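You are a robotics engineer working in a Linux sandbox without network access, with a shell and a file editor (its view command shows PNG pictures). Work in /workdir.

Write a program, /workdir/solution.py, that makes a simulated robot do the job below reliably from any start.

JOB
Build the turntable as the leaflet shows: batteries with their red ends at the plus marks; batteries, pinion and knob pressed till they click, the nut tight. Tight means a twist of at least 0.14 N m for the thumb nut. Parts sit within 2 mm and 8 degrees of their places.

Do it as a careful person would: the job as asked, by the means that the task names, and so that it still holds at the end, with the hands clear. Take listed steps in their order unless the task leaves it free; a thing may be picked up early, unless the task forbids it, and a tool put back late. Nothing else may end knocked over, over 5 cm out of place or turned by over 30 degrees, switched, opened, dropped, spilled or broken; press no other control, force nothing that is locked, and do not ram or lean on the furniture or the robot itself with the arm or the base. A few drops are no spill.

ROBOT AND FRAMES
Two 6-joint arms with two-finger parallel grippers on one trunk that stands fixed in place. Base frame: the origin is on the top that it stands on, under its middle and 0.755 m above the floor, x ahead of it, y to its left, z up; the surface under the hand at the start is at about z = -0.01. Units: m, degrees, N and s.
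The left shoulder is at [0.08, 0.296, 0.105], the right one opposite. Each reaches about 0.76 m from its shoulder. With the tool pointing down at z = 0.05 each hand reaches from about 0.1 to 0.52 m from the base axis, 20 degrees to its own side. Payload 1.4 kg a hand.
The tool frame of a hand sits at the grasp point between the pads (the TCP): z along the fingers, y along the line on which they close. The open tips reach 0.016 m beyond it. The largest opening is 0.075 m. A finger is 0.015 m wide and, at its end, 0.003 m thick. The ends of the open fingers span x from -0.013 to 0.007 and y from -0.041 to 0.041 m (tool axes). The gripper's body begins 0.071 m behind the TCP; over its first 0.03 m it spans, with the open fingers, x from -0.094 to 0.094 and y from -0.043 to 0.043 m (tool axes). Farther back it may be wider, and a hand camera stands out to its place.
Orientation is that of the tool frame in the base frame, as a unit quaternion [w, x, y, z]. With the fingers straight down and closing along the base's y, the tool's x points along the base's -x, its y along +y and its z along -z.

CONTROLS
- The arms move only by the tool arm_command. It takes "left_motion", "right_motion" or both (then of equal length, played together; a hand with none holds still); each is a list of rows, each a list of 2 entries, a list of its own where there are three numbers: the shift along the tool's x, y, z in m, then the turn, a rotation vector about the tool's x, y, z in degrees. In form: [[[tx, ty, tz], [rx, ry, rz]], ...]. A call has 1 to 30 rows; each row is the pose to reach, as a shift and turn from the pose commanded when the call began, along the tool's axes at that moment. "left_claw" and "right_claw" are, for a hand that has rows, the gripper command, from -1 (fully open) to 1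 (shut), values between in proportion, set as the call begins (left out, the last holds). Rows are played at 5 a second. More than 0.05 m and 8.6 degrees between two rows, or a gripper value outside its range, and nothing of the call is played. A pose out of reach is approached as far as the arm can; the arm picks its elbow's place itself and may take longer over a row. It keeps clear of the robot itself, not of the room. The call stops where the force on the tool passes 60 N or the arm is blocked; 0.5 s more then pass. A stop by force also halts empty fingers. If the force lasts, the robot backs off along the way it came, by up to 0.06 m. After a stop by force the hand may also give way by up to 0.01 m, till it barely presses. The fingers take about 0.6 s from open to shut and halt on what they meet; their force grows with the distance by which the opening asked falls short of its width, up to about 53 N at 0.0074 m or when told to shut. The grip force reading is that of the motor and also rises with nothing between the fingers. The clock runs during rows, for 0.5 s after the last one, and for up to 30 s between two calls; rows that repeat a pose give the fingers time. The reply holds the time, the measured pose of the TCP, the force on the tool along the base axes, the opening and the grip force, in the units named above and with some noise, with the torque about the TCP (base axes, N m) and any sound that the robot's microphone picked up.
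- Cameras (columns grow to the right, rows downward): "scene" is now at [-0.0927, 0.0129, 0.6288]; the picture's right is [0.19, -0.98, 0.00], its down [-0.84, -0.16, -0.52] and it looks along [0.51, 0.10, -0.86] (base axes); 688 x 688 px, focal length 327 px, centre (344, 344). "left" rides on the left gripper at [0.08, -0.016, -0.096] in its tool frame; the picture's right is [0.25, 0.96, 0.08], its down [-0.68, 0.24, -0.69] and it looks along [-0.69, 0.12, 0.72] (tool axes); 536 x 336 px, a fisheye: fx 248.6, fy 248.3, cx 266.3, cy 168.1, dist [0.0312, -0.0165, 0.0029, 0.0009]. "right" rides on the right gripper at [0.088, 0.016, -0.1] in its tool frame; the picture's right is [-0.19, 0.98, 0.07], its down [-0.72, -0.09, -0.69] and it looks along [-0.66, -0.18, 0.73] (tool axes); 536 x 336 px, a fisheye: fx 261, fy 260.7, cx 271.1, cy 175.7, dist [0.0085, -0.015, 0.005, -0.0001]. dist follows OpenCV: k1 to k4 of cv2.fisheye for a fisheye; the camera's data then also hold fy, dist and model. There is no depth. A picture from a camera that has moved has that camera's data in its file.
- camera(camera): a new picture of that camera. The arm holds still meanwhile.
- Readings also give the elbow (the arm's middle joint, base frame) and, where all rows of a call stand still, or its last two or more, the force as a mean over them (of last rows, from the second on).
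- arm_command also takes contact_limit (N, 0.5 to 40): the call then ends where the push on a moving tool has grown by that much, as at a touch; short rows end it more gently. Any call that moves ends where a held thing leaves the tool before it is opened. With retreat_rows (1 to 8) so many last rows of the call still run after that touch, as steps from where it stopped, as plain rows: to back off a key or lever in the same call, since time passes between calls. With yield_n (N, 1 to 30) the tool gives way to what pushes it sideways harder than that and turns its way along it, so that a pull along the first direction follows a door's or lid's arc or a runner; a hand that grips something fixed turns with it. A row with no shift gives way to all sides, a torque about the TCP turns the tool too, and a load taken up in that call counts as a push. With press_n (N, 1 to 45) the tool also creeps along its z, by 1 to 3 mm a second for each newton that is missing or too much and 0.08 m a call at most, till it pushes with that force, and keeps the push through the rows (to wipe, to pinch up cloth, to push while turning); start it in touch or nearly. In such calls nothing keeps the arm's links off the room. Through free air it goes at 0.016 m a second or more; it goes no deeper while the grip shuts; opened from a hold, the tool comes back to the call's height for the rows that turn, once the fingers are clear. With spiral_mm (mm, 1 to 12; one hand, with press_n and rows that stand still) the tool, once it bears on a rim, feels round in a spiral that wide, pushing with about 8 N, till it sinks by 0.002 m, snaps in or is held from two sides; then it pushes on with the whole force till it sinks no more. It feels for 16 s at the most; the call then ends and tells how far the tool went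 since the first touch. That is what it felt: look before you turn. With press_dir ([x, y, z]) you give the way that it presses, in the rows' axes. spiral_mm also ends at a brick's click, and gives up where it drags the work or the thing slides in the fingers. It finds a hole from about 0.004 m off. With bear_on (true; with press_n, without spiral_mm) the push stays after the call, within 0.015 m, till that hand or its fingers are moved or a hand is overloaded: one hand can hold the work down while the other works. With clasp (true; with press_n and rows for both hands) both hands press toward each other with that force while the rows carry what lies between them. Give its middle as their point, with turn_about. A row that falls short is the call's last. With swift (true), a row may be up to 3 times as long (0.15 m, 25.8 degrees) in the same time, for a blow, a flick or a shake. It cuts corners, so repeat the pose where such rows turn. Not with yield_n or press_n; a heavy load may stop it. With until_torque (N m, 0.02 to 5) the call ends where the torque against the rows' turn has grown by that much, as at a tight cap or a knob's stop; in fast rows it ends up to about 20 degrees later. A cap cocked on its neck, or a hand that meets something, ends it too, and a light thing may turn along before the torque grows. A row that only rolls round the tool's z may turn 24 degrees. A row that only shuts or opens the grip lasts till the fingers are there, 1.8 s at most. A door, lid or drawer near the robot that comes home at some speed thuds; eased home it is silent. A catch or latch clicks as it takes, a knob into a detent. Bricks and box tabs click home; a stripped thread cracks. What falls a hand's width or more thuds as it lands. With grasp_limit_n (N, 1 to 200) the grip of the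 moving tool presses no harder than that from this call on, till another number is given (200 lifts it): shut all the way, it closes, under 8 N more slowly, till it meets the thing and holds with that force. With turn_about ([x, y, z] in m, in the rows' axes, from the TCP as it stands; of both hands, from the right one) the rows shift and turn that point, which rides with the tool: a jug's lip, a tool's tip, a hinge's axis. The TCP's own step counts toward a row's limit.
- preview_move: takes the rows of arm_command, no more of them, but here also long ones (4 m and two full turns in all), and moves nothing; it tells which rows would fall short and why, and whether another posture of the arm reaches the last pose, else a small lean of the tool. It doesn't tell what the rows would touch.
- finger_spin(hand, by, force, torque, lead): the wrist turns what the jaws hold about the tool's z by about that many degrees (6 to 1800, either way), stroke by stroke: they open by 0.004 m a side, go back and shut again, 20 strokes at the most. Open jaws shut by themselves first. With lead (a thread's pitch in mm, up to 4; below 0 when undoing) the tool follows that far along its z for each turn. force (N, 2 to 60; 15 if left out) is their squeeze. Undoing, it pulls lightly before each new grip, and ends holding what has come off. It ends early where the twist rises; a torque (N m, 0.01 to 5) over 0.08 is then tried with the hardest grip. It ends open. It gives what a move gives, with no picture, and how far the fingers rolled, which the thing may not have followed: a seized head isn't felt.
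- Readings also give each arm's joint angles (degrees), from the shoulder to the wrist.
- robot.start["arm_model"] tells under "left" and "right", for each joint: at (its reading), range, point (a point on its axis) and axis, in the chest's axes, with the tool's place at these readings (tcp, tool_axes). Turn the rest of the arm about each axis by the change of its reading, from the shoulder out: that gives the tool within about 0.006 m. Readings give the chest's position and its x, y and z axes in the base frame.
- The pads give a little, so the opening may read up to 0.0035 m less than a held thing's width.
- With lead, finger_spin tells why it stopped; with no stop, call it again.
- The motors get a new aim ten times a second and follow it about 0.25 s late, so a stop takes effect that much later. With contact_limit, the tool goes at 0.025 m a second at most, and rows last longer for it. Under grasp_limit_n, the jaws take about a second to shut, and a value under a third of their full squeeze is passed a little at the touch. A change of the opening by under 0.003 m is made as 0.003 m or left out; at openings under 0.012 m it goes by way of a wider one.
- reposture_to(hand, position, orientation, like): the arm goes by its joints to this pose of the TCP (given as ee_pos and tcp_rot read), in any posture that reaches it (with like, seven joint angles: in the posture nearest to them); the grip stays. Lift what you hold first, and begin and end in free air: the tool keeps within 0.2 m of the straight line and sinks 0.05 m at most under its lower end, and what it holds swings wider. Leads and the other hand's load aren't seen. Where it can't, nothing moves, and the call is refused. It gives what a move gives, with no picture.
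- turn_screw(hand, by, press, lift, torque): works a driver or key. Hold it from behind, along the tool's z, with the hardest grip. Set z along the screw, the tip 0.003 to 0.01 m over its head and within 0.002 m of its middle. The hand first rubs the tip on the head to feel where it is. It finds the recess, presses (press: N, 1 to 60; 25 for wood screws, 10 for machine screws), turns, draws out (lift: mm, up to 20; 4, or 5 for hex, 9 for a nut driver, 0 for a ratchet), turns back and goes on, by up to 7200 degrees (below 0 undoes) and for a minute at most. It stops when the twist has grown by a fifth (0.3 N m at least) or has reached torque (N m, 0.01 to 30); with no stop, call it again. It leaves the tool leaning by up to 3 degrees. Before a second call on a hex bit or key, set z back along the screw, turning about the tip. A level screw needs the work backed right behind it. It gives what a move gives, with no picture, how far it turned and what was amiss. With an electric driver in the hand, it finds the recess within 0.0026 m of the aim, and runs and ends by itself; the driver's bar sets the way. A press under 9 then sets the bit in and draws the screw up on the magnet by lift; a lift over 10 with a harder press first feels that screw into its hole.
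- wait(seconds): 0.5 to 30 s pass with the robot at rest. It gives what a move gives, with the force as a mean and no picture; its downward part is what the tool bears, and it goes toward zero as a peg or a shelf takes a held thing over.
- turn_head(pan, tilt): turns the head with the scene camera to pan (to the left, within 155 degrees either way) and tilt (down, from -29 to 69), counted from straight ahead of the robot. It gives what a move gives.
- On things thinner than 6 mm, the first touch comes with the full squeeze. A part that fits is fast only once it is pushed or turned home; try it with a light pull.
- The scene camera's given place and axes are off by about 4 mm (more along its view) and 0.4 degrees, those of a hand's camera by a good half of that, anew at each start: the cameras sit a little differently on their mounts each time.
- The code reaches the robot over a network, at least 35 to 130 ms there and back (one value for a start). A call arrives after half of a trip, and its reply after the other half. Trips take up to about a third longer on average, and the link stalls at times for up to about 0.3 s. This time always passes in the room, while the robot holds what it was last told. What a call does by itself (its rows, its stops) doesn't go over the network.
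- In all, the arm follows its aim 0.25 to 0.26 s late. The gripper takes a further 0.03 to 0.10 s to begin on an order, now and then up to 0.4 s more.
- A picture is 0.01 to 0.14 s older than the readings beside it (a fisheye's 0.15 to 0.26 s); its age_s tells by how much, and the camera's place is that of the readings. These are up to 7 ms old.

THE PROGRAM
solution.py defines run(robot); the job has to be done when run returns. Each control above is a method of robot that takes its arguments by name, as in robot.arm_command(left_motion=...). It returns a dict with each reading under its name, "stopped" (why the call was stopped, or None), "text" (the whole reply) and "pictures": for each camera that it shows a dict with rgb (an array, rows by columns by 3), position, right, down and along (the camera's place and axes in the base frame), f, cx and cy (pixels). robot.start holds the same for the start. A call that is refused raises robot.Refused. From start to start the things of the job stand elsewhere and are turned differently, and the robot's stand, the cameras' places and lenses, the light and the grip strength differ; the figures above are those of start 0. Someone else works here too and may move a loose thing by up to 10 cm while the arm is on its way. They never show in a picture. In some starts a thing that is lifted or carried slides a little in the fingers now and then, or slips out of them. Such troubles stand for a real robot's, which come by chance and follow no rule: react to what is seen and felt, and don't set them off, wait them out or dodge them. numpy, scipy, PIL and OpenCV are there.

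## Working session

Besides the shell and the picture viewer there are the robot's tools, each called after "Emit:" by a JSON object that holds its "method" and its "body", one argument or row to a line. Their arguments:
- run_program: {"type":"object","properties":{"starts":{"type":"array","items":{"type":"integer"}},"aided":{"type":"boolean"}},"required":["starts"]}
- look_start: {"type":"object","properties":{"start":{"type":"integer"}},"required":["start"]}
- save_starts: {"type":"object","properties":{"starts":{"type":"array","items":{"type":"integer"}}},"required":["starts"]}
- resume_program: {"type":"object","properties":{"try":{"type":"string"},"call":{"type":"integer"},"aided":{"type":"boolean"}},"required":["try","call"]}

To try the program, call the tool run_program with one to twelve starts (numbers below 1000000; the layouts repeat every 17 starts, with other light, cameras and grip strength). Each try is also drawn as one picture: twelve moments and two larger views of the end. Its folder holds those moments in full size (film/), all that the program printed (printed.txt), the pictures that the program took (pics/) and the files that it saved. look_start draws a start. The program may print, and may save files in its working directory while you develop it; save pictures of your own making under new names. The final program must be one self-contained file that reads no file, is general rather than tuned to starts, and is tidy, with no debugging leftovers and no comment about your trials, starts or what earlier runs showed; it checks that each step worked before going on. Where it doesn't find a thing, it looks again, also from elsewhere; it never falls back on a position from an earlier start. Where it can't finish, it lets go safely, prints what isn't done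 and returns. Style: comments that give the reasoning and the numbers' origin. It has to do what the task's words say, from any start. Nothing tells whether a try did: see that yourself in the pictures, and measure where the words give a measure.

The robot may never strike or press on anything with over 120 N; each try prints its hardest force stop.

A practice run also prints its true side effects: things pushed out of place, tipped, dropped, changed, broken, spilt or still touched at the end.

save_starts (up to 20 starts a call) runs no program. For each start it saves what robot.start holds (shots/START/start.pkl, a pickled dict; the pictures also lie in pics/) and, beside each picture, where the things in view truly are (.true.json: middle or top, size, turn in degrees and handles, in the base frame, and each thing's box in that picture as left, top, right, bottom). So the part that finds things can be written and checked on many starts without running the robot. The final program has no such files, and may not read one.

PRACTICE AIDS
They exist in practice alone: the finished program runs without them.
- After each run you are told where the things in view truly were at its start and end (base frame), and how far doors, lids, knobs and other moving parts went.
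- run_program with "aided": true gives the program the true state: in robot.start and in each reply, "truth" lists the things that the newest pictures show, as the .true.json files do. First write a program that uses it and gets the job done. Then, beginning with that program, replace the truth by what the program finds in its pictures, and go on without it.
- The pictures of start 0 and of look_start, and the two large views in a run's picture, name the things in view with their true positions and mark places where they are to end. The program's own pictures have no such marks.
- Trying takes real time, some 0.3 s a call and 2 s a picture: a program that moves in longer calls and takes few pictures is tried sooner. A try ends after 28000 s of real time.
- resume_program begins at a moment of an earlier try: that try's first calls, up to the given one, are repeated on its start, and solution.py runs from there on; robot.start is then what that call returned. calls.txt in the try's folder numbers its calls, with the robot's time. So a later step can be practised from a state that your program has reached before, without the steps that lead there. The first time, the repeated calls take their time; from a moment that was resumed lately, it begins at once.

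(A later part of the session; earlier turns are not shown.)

View /tmp/a.png

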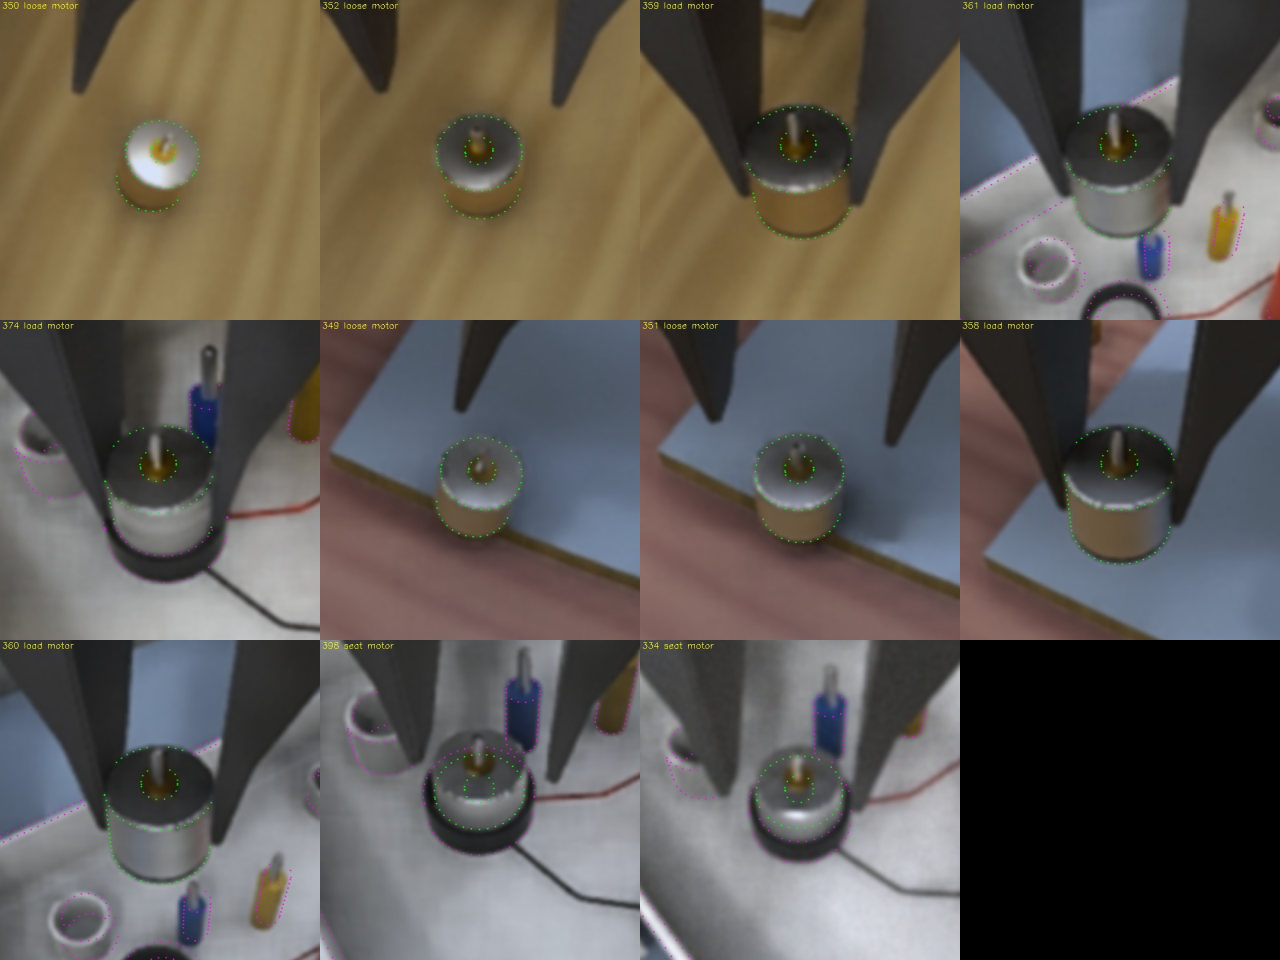

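```bash
cd /workdir && wc -l src/* && cat src/00_head.py src/10_geom.py src/20_solids.py src/25_models.py
```

```text
    17 src/00_head.py
    89 src/10_geom.py
   148 src/20_solids.py
   128 src/25_models.py
   203 src/30_picture.py
   117 src/40_linkage.py
    81 src/50_room.py
   168 src/55_space.py
   177 src/60_arm.py
   227 src/65_search.py
    85 src/70_calibrate.py
   148 src/75_survey.py
   170 src/80_plan.py
   110 src/85_handle.py
   208 src/90_assemble.py
    96 src/95_run.py
  2172 total
"""Builds the display turntable."""
import contextlib
import functools
import heapq
import itertools

import cv2
import numpy as np
from scipy.optimize import least_squares
from scipy.spatial import ConvexHull, KDTree
from scipy.spatial.transform import Rotation

cv2.setNumThreads(1)

MM = 0.001
UP = np.array([0.0, 0.0, 1.0])


# ----------------------------------------------------------------------------
# Poses are 4 x 4 matrices; lengths are in m and angles in degrees.
# ----------------------------------------------------------------------------

def shift(x=0.0, y=0.0, z=0.0):
    pose = np.eye(4)
    pose[:3, 3] = x, y, z
    return pose


def turn(x=0.0, y=0.0, z=0.0):
    """The turn by the rotation vector (x, y, z)."""
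    pose = np.eye(4)
    pose[:3, :3] = cv2.Rodrigues(np.radians([x, y, z], dtype=float))[0]
    return pose


def inverse(pose):
    out = np.eye(4)
    out[:3, :3] = pose[:3, :3].T
    out[:3, 3] = -pose[:3, 3] @ pose[:3, :3]
    return out


def apply(pose, points):
    return np.asarray(points) @ pose[:3, :3].T + pose[:3, 3]


def placed(pose, position):
    """The same orientation at another position."""
    out = pose.copy()
    out[:3, 3] = position
    return out


def about(point, rotation):
    """The rotation, made about a point instead of the origin."""
    return placed(rotation, point - apply(rotation, point))


def nudged(pose, step):
    """The pose shifted by step[:3] (mm) and turned by step[3:], in its own axes."""
    return pose @ placed(turn(*step[3:]), np.asarray(step[:3]) * MM)


def difference(pose, other):
    """The step for nudged() that leads from pose to other."""
    step = inverse(pose) @ other
    return np.r_[step[:3, 3] / MM, Rotation.from_matrix(step[:3, :3]).as_rotvec(degrees=True)]


def length(vectors):
    return np.sqrt(np.einsum("...i,...i", vectors, vectors))


def unit(vectors):
    return vectors / np.maximum(length(vectors), 1e-12)[..., None]


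def heading(vector):
    return np.degrees(np.arctan2(vector[1], vector[0]))


def angle_between(a, b):
    return np.degrees(np.arctan2(length(np.cross(a, b)), np.dot(a, b)))


def wrapped(angle, period=360.0):
    return (angle + period / 2) % period - period / 2


def swing(a, b):
    """The shortest turn that takes direction a to direction b."""
    axis = np.cross(a, b)
    if length(axis) < 1e-9:
        axis = np.cross(a, [0.6, 0.8, 0.0])
    return turn(*unit(axis) * angle_between(a, b))


def wobble(deviations, pose):
    """The covariance of a step of this pose, if the outer frame takes steps with these standard deviations."""
    moves = np.array([100 * difference(pose, nudged(np.eye(4), step / 100) @ pose) for step in np.diag(deviations)])
    return moves.T @ moves


def spread(xy, z, tilt, spin, pose=np.eye(4), centre=(0, 0, 0)):
    """The same for steps along the outer axes, with the turns made about a point of the pose."""
    return wobble([xy, xy, z, tilt, tilt, spin], shift(*-apply(pose, centre)) @ pose)

# ----------------------------------------------------------------------------
# Solid models: tubes and convex blocks that can be ray-cast and outlined.
# ----------------------------------------------------------------------------

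class Tube:
    """An upright cylinder, hollow if it has a bore. Sizes are given in mm."""

    def __init__(self, radius, bottom, top, colour, at=(0, 0), bore=0, lid=None, outlined=True):
        self.radius, self.bore = radius * MM, bore * MM
        self.bottom, self.top = bottom * MM, top * MM
        self.centre = np.array([at[0], at[1], 0]) * MM
        self.low = self.centre + np.array([-radius, -radius, bottom]) * MM
        self.high = self.centre + np.array([radius, radius, top]) * MM
        self.outlined = outlined
        # The light comes from above: walls are dimmer than tops, bores dimmer still.
        colour = np.array(colour, float)
        self.shades = np.array([0.8 * colour, colour if lid is None else lid, 0.55 * colour])

    def cast(self, eye, rays):
        """Distance to the first hit along each ray (inf for none) and the colour there."""
        eye = eye - self.centre
        a = np.maximum(rays[:, 0] ** 2 + rays[:, 1] ** 2, 1e-12)
        b = rays[:, :2] @ eye[:2]
        c = eye[:2] @ eye[:2]
        hits = np.full((3, len(rays)), np.inf)
        for face, radius, root in ((0, self.radius, -1), (2, self.bore, 1)):
            if radius:
                square = b * b - a * (c - radius ** 2)
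                t = (root * np.sqrt(np.maximum(square, 0)) - b) / a
                z = eye[2] + t * rays[:, 2]
                good = (square > 0) & (t > 0) & (z > self.bottom) & (z < self.top)
                hits[face, good] = t[good]
        if not self.bottom < eye[2] < self.top:
            t = (np.clip(eye[2], self.bottom, self.top) - eye[2]) / (rays[:, 2] + 1e-12)
            square = c + t * (2 * b + t * a)
            good = (t > 0) & (square < self.radius ** 2) & (square >= self.bore ** 2)
            hits[1, good] = t[good]
        return hits.min(0), self.shades[hits.argmin(0)]

    def outline(self, eye, spacing):
        """Points and tangents along the rims and the two silhouette lines."""
        points, tangents = [], []
        for radius in filter(None, (self.radius, self.bore)):
            ring = circle(6.3 * radius / spacing)
            for z in (self.bottom, self.top):
                points.append(self.centre + radius * ring + z * UP)
                tangents.append(np.cross(UP, ring))
        toward = (eye - self.centre)[:2]
        if length(toward) > 1.05 * self.radius:
            heights = self.bottom + fractions(self.top - self.bottom, spacing) * (self.top - self.bottom)
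            for side in (-1, 1):
                at = np.arctan2(toward[1], toward[0]) + side * np.arccos(self.radius / length(toward))
                foot = self.centre + self.radius * np.array([np.cos(at), np.sin(at), 0])
                points.append(foot + heights[:, None] * UP)
                tangents.append(np.tile(UP, (len(heights), 1)))
        return np.vstack(points), np.vstack(tangents)

    def skin(self, spacing):
        """Points all over the wall and the two ends."""
        rings = [(self.radius, z) for z in steps(self.bottom, self.top, spacing)]
        rings += [(r, z) for r in steps(self.bore, self.radius, spacing)[:-1] for z in (self.bottom, self.top)]
        return np.vstack([self.centre + r * circle(6.3 * r / spacing) + z * UP for r, z in rings])


class Block:
    """The convex hull of some corners, given in mm."""

    def __init__(self, corners, colour, outlined=True):
        self.corners = np.array(corners, float) * MM
        self.low, self.high = self.corners.min(0), self.corners.max(0)
        self.outlined = outlined
        hull = ConvexHull(self.corners)
        self.planes = np.unique(hull.equations.round(7), axis=0)
        self.shades = np.outer(np.where(self.planes[:, 2] > 0.9, 1.0, 0.8), colour)
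        # The bounding box's planes keep distances from coming out far too small beyond sharp edges.
        self.bounds = np.r_[self.planes, np.c_[np.eye(3), -self.high], np.c_[-np.eye(3), self.low]]
        # Creases of under 20 degrees make no edge in a picture.
        self.edges = {tuple(sorted(set(hull.simplices[i]) & set(hull.simplices[j])))
                      for i, others in enumerate(hull.neighbors) for j in others
                      if hull.equations[i, :3] @ hull.equations[j, :3] < 0.94}

    def cast(self, eye, rays):
        rate = self.planes[:, :3] @ rays.T + 1e-12
        t = -(self.planes[:, :3] @ eye + self.planes[:, 3])[:, None] / rate
        entries = np.where(rate < 0, t, -np.inf)
        enter, leave = entries.max(0), np.where(rate > 0, t, np.inf).min(0)
        return np.where((enter < leave) & (enter > 0), enter, np.inf), self.shades[entries.argmax(0)]

    def outline(self, eye, spacing):
        points, tangents = [], []
        for i, j in sorted(self.edges):
            along = self.corners[j] - self.corners[i]
            points.append(self.corners[i] + fractions(length(along), spacing)[:, None] * along)
            tangents.append(np.tile(unit(along), (len(points[-1]), 1)))
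        return np.vstack(points), np.vstack(tangents)

    def distance(self, points):
        """How far points lie outside (below 0 inside); too small rather than too large."""
        return (self.bounds[:, :3] @ points.T + self.bounds[:, 3:]).max(0)

    def least_distance(self, points, cap):
        """The distance of the nearest of many points, if that is under the cap."""
        return self.distance(points).min(initial=cap)

    def skin(self, spacing):
        """Points all over the bounding box."""
        ticks = [steps(low, high, spacing) for low, high in zip(self.low, self.high)]
        points = np.array(list(itertools.product(*ticks)))
        return points[self.distance(points) > -1e-5]


def circle(count):
    around = np.linspace(0, 2 * np.pi, max(8, int(count)), endpoint=False)
    return np.c_[np.cos(around), np.sin(around), 0 * around]


def steps(low, high, spacing):
    return np.linspace(low, high, int(np.ceil((high - low) / spacing)) + 1)


def fractions(span, spacing):
    count = max(1, int(span / spacing))
    return (np.arange(count) + 0.5) / count


def box(xs, ys, zs, colour, outlined=True):
    return Block(list(itertools.product(xs, ys, zs)), colour, outlined)


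def cast_rays(bodies, eye, rays):
    """Distance and colour (nan for none) of the first hit on a list of (solids, pose)."""
    depth, colours = np.full(len(rays), np.inf), np.full((len(rays), 3), np.nan)
    axis = unit(rays.sum(0))
    fan = np.arccos((rays @ axis).min(initial=1))
    for solids, pose in bodies:
        local_eye, local_rays = apply(inverse(pose), eye), rays @ pose[:3, :3]
        # Solids whose bounding ball lies outside the fan of rays are skipped.
        low, high = np.array([(solid.low, solid.high) for solid in solids]).swapaxes(0, 1)
        toward = (low + high) / 2 - local_eye
        off_axis = np.arccos(np.clip(unit(toward) @ (axis @ pose[:3, :3]), -1, 1))
        in_fan = length(toward) * np.sin(np.clip(off_axis - fan, 0, np.pi / 2)) < length(high - low) / 2
        for solid in itertools.compress(solids, in_fan):
            distance, colour = solid.cast(local_eye, local_rays)
            nearer = distance < depth
            depth[nearer], colours[nearer] = distance[nearer], colour[nearer]
    return depth, colours



# ----------------------------------------------------------------------------
# The kit and the hand. Sizes (mm) and colours are measured from close-up pictures.
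# ----------------------------------------------------------------------------

WHITE, STEEL, BLACK = (0.8, 0.8, 0.8), (0.6, 0.6, 0.6), (0.15, 0.15, 0.16)
RED, YELLOW, BLUE = (0.74, 0.22, 0.2), (0.8, 0.62, 0.12), (0.22, 0.38, 0.72)
WOOD, BOARD_BLUE = (0.6, 0.45, 0.28), (0.47, 0.53, 0.62)
GREEN, BRASS, DARK_BRASS = (0.14, 0.42, 0.24), (0.62, 0.45, 0.12), (0.38, 0.26, 0.06)

# The housing's frame lies on its underside, below the spindle; the knob is at -x, -y.
FLOOR = 7
BAYS = (-26, -52, -78)
SOCKETS = ((66, 62), (66, -62), (-66, -62), (-66, 62))
MOTOR_AT, BLUE_AT, YELLOW_AT, KNOB_AT = (32.42, 50.63), (45.92, 27.25), (36, 0), (-84, -89)


def housing_solids(plus_sides=()):
    """The empty housing. plus_sides tells for each bay on which side in y its plus mark is."""
    solids = [box((-95, 95), (-100, 100), (0, FLOOR), WHITE, outlined=False),
              Tube(14.9, FLOOR, 15.5, BLACK, MOTOR_AT, bore=12.45),
              Tube(4.7, FLOOR, 29.3, BLUE, BLUE_AT), Tube(2, 29.3, 44, STEEL, BLUE_AT, outlined=False),
              Tube(4.7, FLOOR, 36, YELLOW, YELLOW_AT), Tube(2, 36, 51, STEEL, YELLOW_AT, outlined=False),
              Tube(6.65, FLOOR, 45.4, RED), Tube(3, 45.4, 86, STEEL, outlined=False),
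              Tube(11.1, FLOOR, 42.7, WHITE, KNOB_AT), Tube(3, 42.7, 52, STEEL, KNOB_AT, outlined=False)]
    solids += [Tube(11, FLOOR, 22.2, WHITE, at, bore=8.65) for at in SOCKETS]
    for side in (-1, 1):
        solids += [box((97.1 * side, 100 * side), (-95, 95), (4, 40.5), WHITE),
                   box((-90, 90), (102.1 * side, 105 * side), (4, 40.5), WHITE)]
    for x, plus in itertools.zip_longest(BAYS, plus_sides):
        solids.append(box((x - 5, x + 5), (-26, 26), (FLOOR, 9.9), BLACK))
        for side in (-1, 1):
            solids.append(box((x - 8.6, x + 8.6), (26.1 * side, 29.3 * side), (FLOOR, 22.1),
                              RED if side == plus else BLACK))
            solids += [box((x + 7.9 * jaw, x + 10.5 * jaw), (14.3 * side, 19.8 * side), (FLOOR, 17.8), BLACK)
                       for jaw in (-1, 1)]
    return solids


def platter_solids(z=0.0):
    return [Tube(97.6, z, z + 4.8, BLACK), Tube(16.1, z + 4.8, z + 22, BLACK, lid=STEEL)]


def finger_solids(width):
    """The fingers at this opening (mm) and their rail, in the tool frame."""
    solids = [box((-94, 7), (-48, 48), (-100, -60), BLACK, outlined=False)]
    for side in (-1, 1):
        tip, middle, root, back = (
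            [(x, side * (width / 2 + y), z) for x in (x_min, 7.3) for y in (inner, outer)]
            for z, x_min, inner, outer in ((14.5, -5.1, -0.2, 2.5), (-12.1, -28.2, 0.6, 7.25),
                                           (-48, -60.5, 3, 22.1), (-60, -94, 0, 25)))
        solids += [Block(tip + middle, BLACK), Block(middle + root, BLACK),
                   Block(root + back, BLACK, outlined=False)]
    return solids


class Kind:
    """A kind of part. Its frame lies in its underside, with z along its axis.

    It is gripped where it is this wide, with the fingertips at most `depth` below its top.
    """

    def __init__(self, name, solids, width=0, top=0, depth=0, square=False):
        self.name, self.solids, self.square = name, solids, square
        self.width, self.top, self.depth = width, top, depth
        self.skin = np.vstack([solid.skin(4 * MM) for solid in solids])
        self.radius, self.height = length(self.skin[:, :2]).max(), self.skin[:, 2].max()
        self.middle = UP * self.height / 2
        self.reach = length(self.skin - self.middle).max()
        self.rolls = self.height > 1.2 * self.radius  # it can lie on its side


HOUSING = Kind("housing", housing_solids(), square=True)
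BATTERY = Kind("battery", [Tube(6.9, 0, 34.2, GREEN), Tube(6.9, 34.2, 48.8, RED)], 14, 50, 25)
MOTOR = Kind("motor", [Tube(12, 0, 20.7, (0.45, 0.35, 0.25), lid=(0.7, 0.7, 0.75)), Tube(3.9, 20.7, 22.3, BRASS),
                       Tube(1, 22.3, 32, STEEL, outlined=False)], 24, 20.7, 9.5)
PINION = Kind("pinion", [Tube(7.1, 0, 11.8, DARK_BRASS, bore=1.5, lid=BRASS)], 13, 12, 9)
BLUE_GEAR = Kind("blue gear", [Tube(20.4, 0, 4, BLUE), Tube(8, 4, 14, BLUE, bore=2)], 16, 14, 8)
YELLOW_GEAR = Kind("yellow gear", [Tube(21.8, 0, 4, YELLOW), Tube(8, 4, 14, YELLOW, bore=2)], 16, 14, 8)
RED_GEAR = Kind("red gear", [Tube(28.9, 0, 3.5, RED), Tube(11, 3.5, 8, RED), box((-7, 7), (-7, 7), (8, 17.5), RED),
                             Tube(3, 17.5, 17.55, (0.15, 0.03, 0.03))], 14, 17.5, 6.5, square=True)
POST = Kind("ball post", [Tube(7.85, 0, 39.7, BLACK), Tube(4.25, 39.7, 44, STEEL)], 16, 39.7, 16)
PLATTER = Kind("platter", platter_solids(), 32, 22, 14)
KNOB = Kind("speed knob", [Tube(10.1, 1, 15, BLACK)], 20, 16, 11)
NUT = Kind("thumb nut", [Tube(14.1, 0.8, 14.2, DARK_BRASS, lid=BRASS)], 28, 15, 10)


class Seat:
    """Where a part belongs in the housing (mm). Its foot, a point of its own frame, has to find the
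    seat at the height `entry`, and may have to pass over the spindle's tip at `approach` before that."""

    def __init__(self, kind, at, height, entry, clicks=False, approach=0, posture=np.eye(4), foot=(0, 0, 0)):
        self.kind, self.clicks, self.foot = kind, clicks, np.array(foot) * MM
        self.place, self.entry, self.approach = np.r_[at, height], entry, max(entry, approach)
        self.headroom = self.approach + 21 - height  # for the strokes with which the seat is sought
        self.pose = shift(*self.place * MM) @ posture @ shift(*-self.foot)


def leaflet_steps(plus_sides):
    """The seats in the leaflet's order. A battery's z points to its red end."""
    return [*(Seat(BATTERY, (x, 0), 16.9, 29, clicks=True, posture=turn(x=-90 * plus), foot=(0, 0, 25))
              for x, plus in zip(BAYS, plus_sides)),
            Seat(MOTOR, MOTOR_AT, 6, 15.5), Seat(PINION, MOTOR_AT, 29, 38, clicks=True),
            Seat(BLUE_GEAR, BLUE_AT, 29.3, 44.6), Seat(YELLOW_GEAR, YELLOW_AT, 36, 51.5),
            Seat(RED_GEAR, (0, 0), 45.4, 86), *(Seat(POST, at, 6.2, 22.2) for at in SOCKETS),
            Seat(PLATTER, (0, 0), 52.3, 63, approach=86), Seat(KNOB, KNOB_AT, 42, 54, clicks=True),
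            Seat(NUT, (0, 0), 75.5, 86)]


# The kit lies on a blue board with a notch, low wooden holders and the leaflet's stand. The
# board's frame lies in the middle of its top. The room's walls begin just beyond its edges.
BOARD = Kind("board", [*(Tube(15, 0, 9, WOOD, (-136.3, y), bore=9) for y in (203, 270, 337, 404)),
                       *(box((x - 2.5, x + 2.5), (-316.5, -292.5), (0, 5), WOOD)
                         for x in (113.4, 94.4, 52.4, 33.4, -9.6, -28.6))])
BOARD_THICKNESS, TABLE_EDGE, BACK_WALL, SIDE_WALLS = 9, -380, 183, 603
LEAFLET_FOOT = (-19, 153)
LEAFLET = np.array([(LEAFLET_FOOT[0] + 0.57 * z, LEAFLET_FOOT[1] + y, z)
                    for y in range(0, 431, 10) for z in range(0, 271, 10)]) * MM
# The robot's feet, in the base frame.
FEET = Kind("feet", [Tube(55, -10, 40, BLACK),
                     *(box((17, 104), (190 * side, 405 * side), (-10, 0), BLACK) for side in (-1, 1)),
                     *(box((24, 96), (198 * side, 398 * side), (0, 20), BLACK) for side in (-1, 1)),
                     *(Tube(35, 20, 60, BLACK, (60, 299 * side)) for side in (-1, 1))])


def board_covers(x, y):
    return (x > -175) & (abs(y) < 579) & ~((x < 74) & (-264 < y) & (y < -73))
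```

```bash
cd /workdir && cat src/30_picture.py src/40_linkage.py src/50_room.py
```

```text
# ----------------------------------------------------------------------------
# Pictures, and fitting a solid model to the edges in them.
# ----------------------------------------------------------------------------

def likeness(colours, wanted, hue_spread=0.3, shade_spread=0.6):
    """From 1 for the same colour down to 0. The spreads are those of the colours' logarithms."""
    ratio = np.log((np.maximum(colours, 0) + 0.06) / (np.float32(wanted) + 0.06))
    shade = ratio @ np.full(3, 1 / 3, np.float32)
    return np.exp(-(shade / shade_spread) ** 2 - (length(ratio) ** 2 - 3 * shade ** 2) / hue_spread ** 2)


def edge_field(image):
    """Slopes as squared complex numbers: with its angle doubled, an edge is the same whichever side is brighter."""
    down, right = np.gradient(np.log(image + 0.1), axis=(0, 1))
    return ((right + 1j * down) ** 2).sum(-1)


class Picture:
    """A hand camera's picture with its lens, the camera's pose and the hand's (solids, pose)."""

    def __init__(self, data, pose, gains, hand):
        self.pose, self.eye, self.hand = pose, pose[:3, 3], hand
        self.smooth = cv2.GaussianBlur(np.float32(data["rgb"] * (gains / 255)), (0, 0), 0.7)
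        self.focal = np.array([data["f"], data["fy"]])
        self.centre = np.array([data["cx"], data["cy"]])
        self.dist = np.r_[np.asarray(data["dist"])[::-1], 1.0]
        self.size = np.array(self.smooth.shape[1::-1])

    def pixels(self, points):
        points = (points - self.eye) @ self.pose[:3, :3]
        off_axis = np.maximum(length(points[..., :2]), 1e-12)
        angle = np.arctan2(off_axis, points[..., 2])
        scale = angle * np.polyval(self.dist, angle * angle) / off_axis
        return points[..., :2] * scale[..., None] * self.focal + self.centre

    def rays(self, pixels):
        flat = (pixels - self.centre) / self.focal
        angle = radius = np.maximum(length(flat), 1e-12)
        for _ in range(5):
            angle = radius / np.polyval(self.dist, angle * angle)
        rays = np.concatenate([flat * (np.sin(angle) / radius)[..., None], np.cos(angle)[..., None]], -1)
        return rays @ self.pose[:3, :3].T

    def shows(self, pixels, margin=4):
        """Whether pixels lie in the frame and in the lens's image circle (radius 275 px)."""
        return (((pixels > margin) & (pixels < self.size - 1 - margin)).all(-1)
                & (length(pixels - self.centre) < 265 - margin))

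    def clear(self):
        """An image that is 1 where the room shows, and 0 on and near the fingers."""
        pixels = np.mgrid[2:self.size[0]:4, 2:self.size[1]:4].T
        depth, _ = cast_rays([self.hand], self.eye, self.rays(pixels).reshape(-1, 3))
        clear = np.isinf(depth).reshape(pixels.shape[:2]) & self.shows(pixels, 0)
        return cv2.resize(cv2.erode(np.float32(clear), None, borderValue=0), self.size)

    def standing_out(self):
        """An image that is near 1 where the colour differs from that of its surroundings."""
        small = np.uint8(255 * self.smooth[2::4, 2::4].clip(0, 1))
        return 1 - likeness(self.smooth, cv2.resize(cv2.medianBlur(small, 25), self.size) / np.float32(255), 0.2, 0.35)

    def roundness(self, radius):
        """An image that is high where edges run round a pixel at about this radius (px), whatever the colours."""
        edges = edge_field(self.smooth)
        edges /= abs(edges) + 0.02 ** 2
        y, x = np.mgrid[:2 * int(1.5 * radius) + 1, :2 * int(1.5 * radius) + 1] - int(1.5 * radius)
        ring = np.exp(-(6 * np.hypot(x, y) / radius - 6) ** 2 + 2j * np.arctan2(y, x))
        score = (cv2.filter2D(edges.real, -1, ring.real) + cv2.filter2D(edges.imag, -1, ring.imag)) / abs(ring).sum()
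        return cv2.dilate(score.clip(0) ** 2, np.ones((7, 7)))

    def sample(self, pixels, image=None):
        """The image at a two-dimensional array of pixels."""
        return cv2.remap(self.smooth if image is None else image, pixels.astype(np.float32), None,
                         cv2.INTER_CUBIC, borderMode=cv2.BORDER_REPLICATE)

    def colours_at(self, points):
        return self.sample(self.pixels(points)[None])[0]

    def sees(self, points):
        """Whether points lie in the frame, clear of the fingers."""
        return self.sample(self.pixels(points)[None], self.clear)[0] > 0.5


class Outline:
    """The visible edges of a body in a picture, with the colours expected on either side."""

    def __init__(self, picture, solids, pose, others=(), step_px=3.0):
        self.picture = picture
        eye = apply(inverse(pose), picture.eye)
        spacing = step_px * length(eye) / picture.focal[0]
        parts = [(*solid.outline(eye, spacing), i) for i, solid in enumerate(solids) if solid.outlined]
        points, tangents = (np.vstack([part[k] for part in parts]) for k in (0, 1))
        owners = np.concatenate([np.full(len(part[0]), part[2]) for part in parts])
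        pixels = picture.pixels(apply(pose, points))
        along = picture.pixels(apply(pose, points + 0.1 * MM * tangents)) - pixels
        normals = unit(along)[:, ::-1] * [1, -1]
        keep = picture.shows(pixels)
        points, pixels, normals, owners = points[keep], pixels[keep], normals[keep], owners[keep]

        # Rays just beside the edge tell whether it is hidden. Rays 2.2 px off tell
        # whether another edge lies so near that the blur would merge the two.
        offsets = np.array([-2.2, -0.2, 0.2, 2.2])
        rays = picture.rays(pixels + offsets[:, None, None] * normals)
        depth, colours = cast_rays([(solids, pose), *others], picture.eye, rays.reshape(-1, 3))
        depth, colours = depth.reshape(4, -1), colours.reshape(4, -1, 3)
        behind = np.minimum(depth[1], depth[2]) - length(apply(pose, points) - picture.eye)
        known = np.nan_to_num(colours, nan=5.0)
        changes = np.diff(known, axis=0)
        sizes = np.minimum(length(changes), 0.7)
        alike = (changes * changes[1]).sum(-1) > 0
        clutter = (sizes * np.where(alike, 2.0, 0.7))[[0, 2]].max(0)
        keep = (behind > -3 * MM) & (sizes[1] > 0.15) & (clutter < sizes[1])
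        self.points, self.pixels, self.normals = points[keep], pixels[keep], normals[keep]
        self.owners = owners[keep]
        self.before, self.after = colours[1, keep], colours[2, keep]

    def strengths(self, reach):
        """How strongly the colour changes as expected, every half pixel along each normal."""
        offsets = np.arange(-reach - 2, reach + 2.25, 0.5)
        strip = self.picture.sample(self.pixels[:, None] + offsets[:, None] * self.normals[:, None])
        # Where the model doesn't know the background, the picture supplies it.
        before = np.where(np.isnan(self.before[:, None]), strip[:, :-8], self.before[:, None])
        after = np.where(np.isnan(self.after[:, None]), strip[:, 8:], self.after[:, None])
        slope = strip[:, 5:-3] - strip[:, 3:-5]
        agreement = (unit(slope) * unit(after - before)).sum(-1)
        return offsets[4:-4], length(slope) * np.clip(0.5 + agreement, 0, 1)

    def matches(self, reach):
        """The three strongest edges across each point: their offsets in px and strengths."""
        offsets, strength = self.strengths(reach)
        left, middle, right = strength[:, :-2], strength[:, 1:-1], strength[:, 2:]
        peaks = np.where((middle > left) & (middle >= right), middle, 0)
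        fine = offsets[1:-1] + 0.25 * (right - left) / np.maximum(2 * middle - left - right, 1e-6)
        best = np.argsort(-peaks, axis=1)[:, :3]
        return np.take_along_axis(fine, best, 1), np.take_along_axis(peaks, best, 1)

    def best_slide(self, reach, blur):
        """The shift, within reach px, that lays the outline on the strongest edges."""
        pixels = self.pixels.round().astype(int)
        low, high = pixels.min(0), pixels.max(0)
        crop = self.picture.sample(np.mgrid[low[0] - reach:high[0] + reach + 1, low[1] - reach:high[1] + reach + 1].T)
        down, right = np.gradient(cv2.GaussianBlur(crop, (0, 0), blur) * blur, axis=(0, 1))
        score = np.zeros((2 * reach + 1, 2 * reach + 1))
        for (u, v), normal, change in zip(pixels - low, self.normals, self.after - self.before):
            window = np.s_[v:v + 2 * reach + 1, u:u + 2 * reach + 1]
            slope = normal[0] * right[window] + normal[1] * down[window]
            score += np.tanh((length(slope) if np.isnan(change[0]) else slope @ change) / 0.08)
        return np.array(np.unravel_index(score.argmax(), score.shape))[::-1] - reach

    def moves(self, pose):
        """How far each point lies along its normal when the body has this pose (px)."""
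        return ((self.picture.pixels(apply(pose, self.points)) - self.pixels) * self.normals).sum(1)

    def jacobian(self, pose):
        here = self.moves(pose)
        return np.array([(self.moves(nudged(pose, 0.01 * axis)) - here) / 0.01 for axis in np.eye(6)]).T


class Fit:
    """A body's pose, fitted to the edges of one picture.

    doubt is the covariance of a pose (mm and degrees, as in nudged). support is
    the share of the outline's points that lie on an edge, and count their number.
    """

    def __init__(self, picture, solids, guess, doubt, others=(), reaches=(8, 4, 2.5), start=None):
        self.pose = guess if start is None else start
        self.support, self.count, self.doubt = 0.0, 0, doubt
        prior = np.linalg.inv(doubt)
        for reach in reaches:
            outline = Outline(picture, solids, self.pose, others)
            if len(outline.points) < 8:
                self.support = 0.0
                return
            found, strength = outline.matches(reach)
            # Slopes under 0.015 a pixel are grain; from 0.06 on an edge counts in full.
            trust = np.clip((strength - 0.015) / 0.045, 0, 1) * strength / (strength[:, :1] + 1e-6)
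            jacobian = outline.jacobian(self.pose)
            rows = np.arange(len(found))
            for scale in np.geomspace(reach / 2, max(0.5, reach / 6), 5):
                errors = found - outline.moves(self.pose)[:, None]
                likely = trust / (1 + (errors / scale) ** 2) ** 2
                error, weight = errors[rows, likely.argmax(1)], likely.max(1)
                # Neighbouring points err together, so each counts as if 2 * scale px off.
                weighted = jacobian.T * weight / (2 * scale) ** 2
                self.doubt = np.linalg.inv(weighted @ jacobian + prior)
                pull = weighted @ error + prior @ difference(self.pose, guess)
                self.pose = nudged(self.pose, self.doubt @ pull)
            on_edge = (abs(found - outline.moves(self.pose)[:, None]) < 1.0) & (trust > 0.15)
            self.count, self.support = len(found), on_edge.any(1).mean()


def slid(picture, solids, pose, others, reach, blur=1.4):
    """A coarse fit: the pose swung about the camera till the outline meets edges."""
    outline = Outline(picture, solids, pose, others, step_px=4.0)
    if len(outline.points) < 8:
        return pose
    middle = np.median(outline.pixels, axis=0)
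    before, after = picture.rays(middle), picture.rays(middle + outline.best_slide(reach, blur))
    return about(picture.eye, swing(before, after)) @ pose


# ----------------------------------------------------------------------------
# The arm's links, and the errors between its readings and where it truly is.
# ----------------------------------------------------------------------------

DOWN = turn(y=180)  # fingers straight down, closing along the base's y

# Link sizes as robot.start["arm_model"] gives them. The TCP lies 44 mm off the last axis.
UPPER_ARM = np.array([0, 0, 0.264])
FOREARM = np.array([0.245, 0, 0.060])
WRIST = np.array([0, 0, -0.074])
HAND = np.array([0.044, 0, 0.1662])
SHOULDER = np.array([0.02, 0, 0])
STIFFNESS = np.array([80, 80, 80, 10, 10, 10])  # N m per radian, measured by pressing on the table


class Linkage:
    """Kinematics of one arm. Joint angles are counted alike for both arms: the first,
    fifth and sixth from straight ahead, the others as the robot reads them."""

    # What may be wrong: six joint zeros (degrees), the sag of four joints (degrees per N m), the
    # hand's seat (mm, degrees) and the foot's place (mm). Means and spreads are measured by camera.
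    USUAL = np.r_[0, -0.9, 0, 0, 0, 0, 0.08, 0.05, 0.55, 0.1, 0, 0, -1.5, np.zeros(6)]
    SPREAD = np.r_[0.6, 0.7, 0.7, 2.2, 1.6, 2.5, 0.05, 0.07, 0.2, 0.5, 0.6, 0.6, 1.2, 0.25, 0.25, 0.25, 12, 6, 4]

    def __init__(self, side):
        self.base = np.array([0.06, 0.3 if side == "left" else -0.3, 0.105])
        self.errors = self.USUAL.copy()

    def frames(self, q):
        """Poses of the shoulder, the elbow, the wrist and the tool."""
        shoulder = shift(*self.base) @ turn(z=q[0]) @ shift(*SHOULDER)
        elbow = shoulder @ turn(y=q[1]) @ shift(*UPPER_ARM)
        wrist = elbow @ turn(y=q[2] - 90) @ shift(*FOREARM) @ turn(y=q[3] - 90)
        tool = wrist @ shift(*WRIST) @ turn(x=q[4]) @ turn(z=q[5]) @ DOWN @ shift(*HAND)
        return shoulder, elbow, wrist, tool

    def joints(self, tool):
        """The joint angles for a tool pose; out of reach, the elbow comes out straight."""
        centre = apply(tool, -HAND) - self.base
        swivel = heading(centre)
        back = turn(z=-swivel)
        m = (back @ tool @ DOWN)[:3, :3]
        pitch, roll, spin = np.degrees([np.arctan2(m[0, 2], m[2, 2]), -np.arcsin(np.clip(m[1, 2], -1, 1)),
                                        np.arctan2(m[1, 0], m[1, 1])])
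        wrist = apply(back, centre) - apply(turn(y=pitch), WRIST) - SHOULDER
        a, b = length(UPPER_ARM), length(FOREARM)
        bend = np.arccos(np.clip((wrist @ wrist - a * a - b * b) / (2 * a * b), -1, 1))
        lift = np.degrees(np.arctan2(wrist[0], wrist[2]) - np.arctan2(b * np.sin(bend), a + b * np.cos(bend)))
        elbow = np.degrees(bend + np.arctan2(FOREARM[2], FOREARM[0]))
        return np.array([swivel, lift, elbow, pitch - lift - elbow + 180, roll, spin])

    def yaw(self, tool):
        """The heading of an upright hand, counted on beyond half a turn."""
        return self.joints(tool)[[0, 5]].sum()

    def bones(self, tool):
        """Points along the arm's column, its upper arm, its forearm and its hand."""
        corners = [self.base * [1, 1, 0], *(frame[:3, 3] for frame in self.frames(self.joints(tool)))]
        return [np.linspace(a, b, 9) for a, b in zip(corners, corners[1:])]

    def upright(self, swivel, reach, height, yaw=0.0):
        """A pose with the fingers straight down, in polar coordinates round the arm's column."""
        return shift(*self.base[:2], height) @ turn(z=swivel) @ shift(reach) @ turn(z=yaw) @ DOWN

    def sweep(self, start, end, pace=1.0):
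        """Poses along a straight line in joint space; at full pace 35 mm or 8 degrees apart."""
        first, last = self.joints(start), self.joints(end)
        quarters = [self.frames(q)[3] for q in np.linspace(first, last, 5)]
        moves = np.array([difference(a, b) for a, b in zip(quarters, quarters[1:])])
        count = int(4 / pace * max(length(moves[:, :3]).max() / 35, length(moves[:, 3:]).max() / 8)) + 1
        return [self.frames(q)[3] for q in np.linspace(first, last, count + 1)[1:]]

    def slips(self, q, errors):
        """By how much the true joint angles exceed the readings q."""
        shoulder, elbow, wrist, tool = self.frames(q)
        flat = inverse(shoulder)
        elbow_x, wrist_x = (flat @ elbow)[0, 3], (flat @ wrist)[0, 3]
        hand = apply(flat @ tool, [-0.04, 0, -0.11])
        # Torques of rough weights: 12 N at the elbow, 10 N each at the wrist and the hand.
        torques = np.array([12 * elbow_x + 10 * (wrist_x + hand[0]), 10 * (wrist_x + hand[0] - 2 * elbow_x),
                            10 * (hand[0] - wrist_x), -10 * hand[1]])
        return errors[:6] + np.r_[0, errors[6:10] * torques, 0]

    def true_pose(self, reading, errors=None):
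        errors = self.errors if errors is None else errors
        q = self.joints(reading)
        return shift(*errors[16:] * MM) @ nudged(self.frames(q + self.slips(q, errors))[3], errors[10:16])

    def oddity(self, errors):
        """How unusual such errors are, in standard deviations. Straight ahead of the
        shoulder, the readings are set to give the fingertips' place within about 2 mm."""
        home = placed(DOWN, self.base + [0.24, 0, -0.055])
        return np.r_[(errors - self.USUAL) / self.SPREAD, difference(home, self.true_pose(home, errors))[:3] / 2]

    def reading(self, true_pose):
        """The reading at which the tool truly has this pose."""
        q = self.joints(shift(*-self.errors[16:] * MM) @ true_pose @ inverse(nudged(np.eye(4), self.errors[10:16])))
        return self.frames(q - self.slips(q - self.slips(q, self.errors), self.errors))[3]

    def slack(self, true_pose):
        """Degrees left to the nearest joint limit; the elbow is also kept from straightening."""
        q = self.joints(shift(*-self.errors[16:] * MM) @ true_pose) - self.errors[:6]
        return min(*(q - (-145, -60, 28, -86.5, -86, -116)), *((145, 115, 165, 86.5, 86, 116) - q))

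    def raised(self, tool, height):
        """The pose this much (mm) higher. Far out, the hand has to lean outward to get there."""
        pose = shift(z=height * MM) @ tool
        axis = unit(np.cross(pose[:3, 3] - self.base, UP))
        leaning = [about(pose[:3, 3], turn(*axis * lean)) @ pose for lean in range(0, 31)]
        return next((each for each in leaning if self.slack(each) > min(2, self.slack(tool) - 1)), pose)

    def pushing(self, aim, tool, point, force):
        """The command, instead of this aim, at which a blocked tool pushes its point with this force."""
        q = self.joints(tool)
        levers = [apply(self.frames(q + 0.01 * axis)[3], point) - apply(tool, point) for axis in np.eye(6)]
        return self.frames(self.joints(aim) + np.degrees(np.array(levers) / np.radians(0.01) @ force / STIFFNESS))[3]


# ----------------------------------------------------------------------------
# What is known of the room.
# ----------------------------------------------------------------------------

class Trouble(Exception):
    """A step didn't work."""


class Missing(Trouble):
    """A part isn't where it was last seen."""

    def __init__(self, part):
        super().__init__(f"the {part.kind.name} isn't where it was")
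        self.part = part


class Part:
    """A part that has been seen."""

    def __init__(self, kind, pose):
        self.kind, self.pose = kind, pose
        self.seat = None  # its pose in the housing's frame, once it is built in

    @property
    def middle(self):
        return apply(self.pose, self.kind.middle)

    def spread(self, xy, z, tilt, spin):
        return spread(xy, z, tilt, spin, self.pose, self.kind.middle)


class Room:
    def __init__(self):
        self.board = Part(BOARD, np.eye(4))
        self.housing = None
        self.parts = [self.board, Part(FEET, np.eye(4))]  # the housing will be one of them, too

    @property
    def level(self):
        return self.board.pose[2, 3]

    def on_board(self, points):
        """Points' x and y in the board's frame, in mm."""
        return np.moveaxis(apply(inverse(self.board.pose), points), -1, 0)[:2] / MM

    def ground(self, points):
        """The height of the board or the bare table below these points."""
        return self.level - BOARD_THICKNESS * MM * ~board_covers(*self.on_board(points))

    def is_flat_under(self, part):
        return np.ptp(self.ground(part.middle + part.kind.reach * circle(12))) == 0

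    def wall_gaps(self, points):
        x, y = self.on_board(points)
        return np.minimum(BACK_WALL - x, SIDE_WALLS - abs(y)) * MM

    def is_open(self, points):
        """Whether a part can lie there: on the table, within the walls, and not under the leaflet."""
        x, y = self.on_board(points)
        return (x > TABLE_EDGE) & (self.wall_gaps(points) > 0) & ((x < LEAFLET_FOOT[0]) | (y < LEAFLET_FOOT[1]))

    def place(self, part, pose):
        part.pose = pose
        for other in self.parts:
            if other.seat is not None:
                other.pose = self.housing.pose @ other.seat

    def loose(self, kind):
        return [part for part in self.parts if part.kind is kind and part.seat is None]

    def beside(self, part):
        """Solids and poses of the other parts, which may hide this one or stand behind it."""
        return [(other.kind.solids, other.pose) for other in self.parts if other is not part
                and length(part.middle - other.middle) < part.kind.reach + other.kind.reach + 0.05]

    def points(self, without=None):
        """Points on everything that stands on the table."""
        return np.vstack([apply(self.board.pose, LEAFLET),
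                          *(apply(part.pose, part.kind.skin) for part in self.parts if part is not without)])
```

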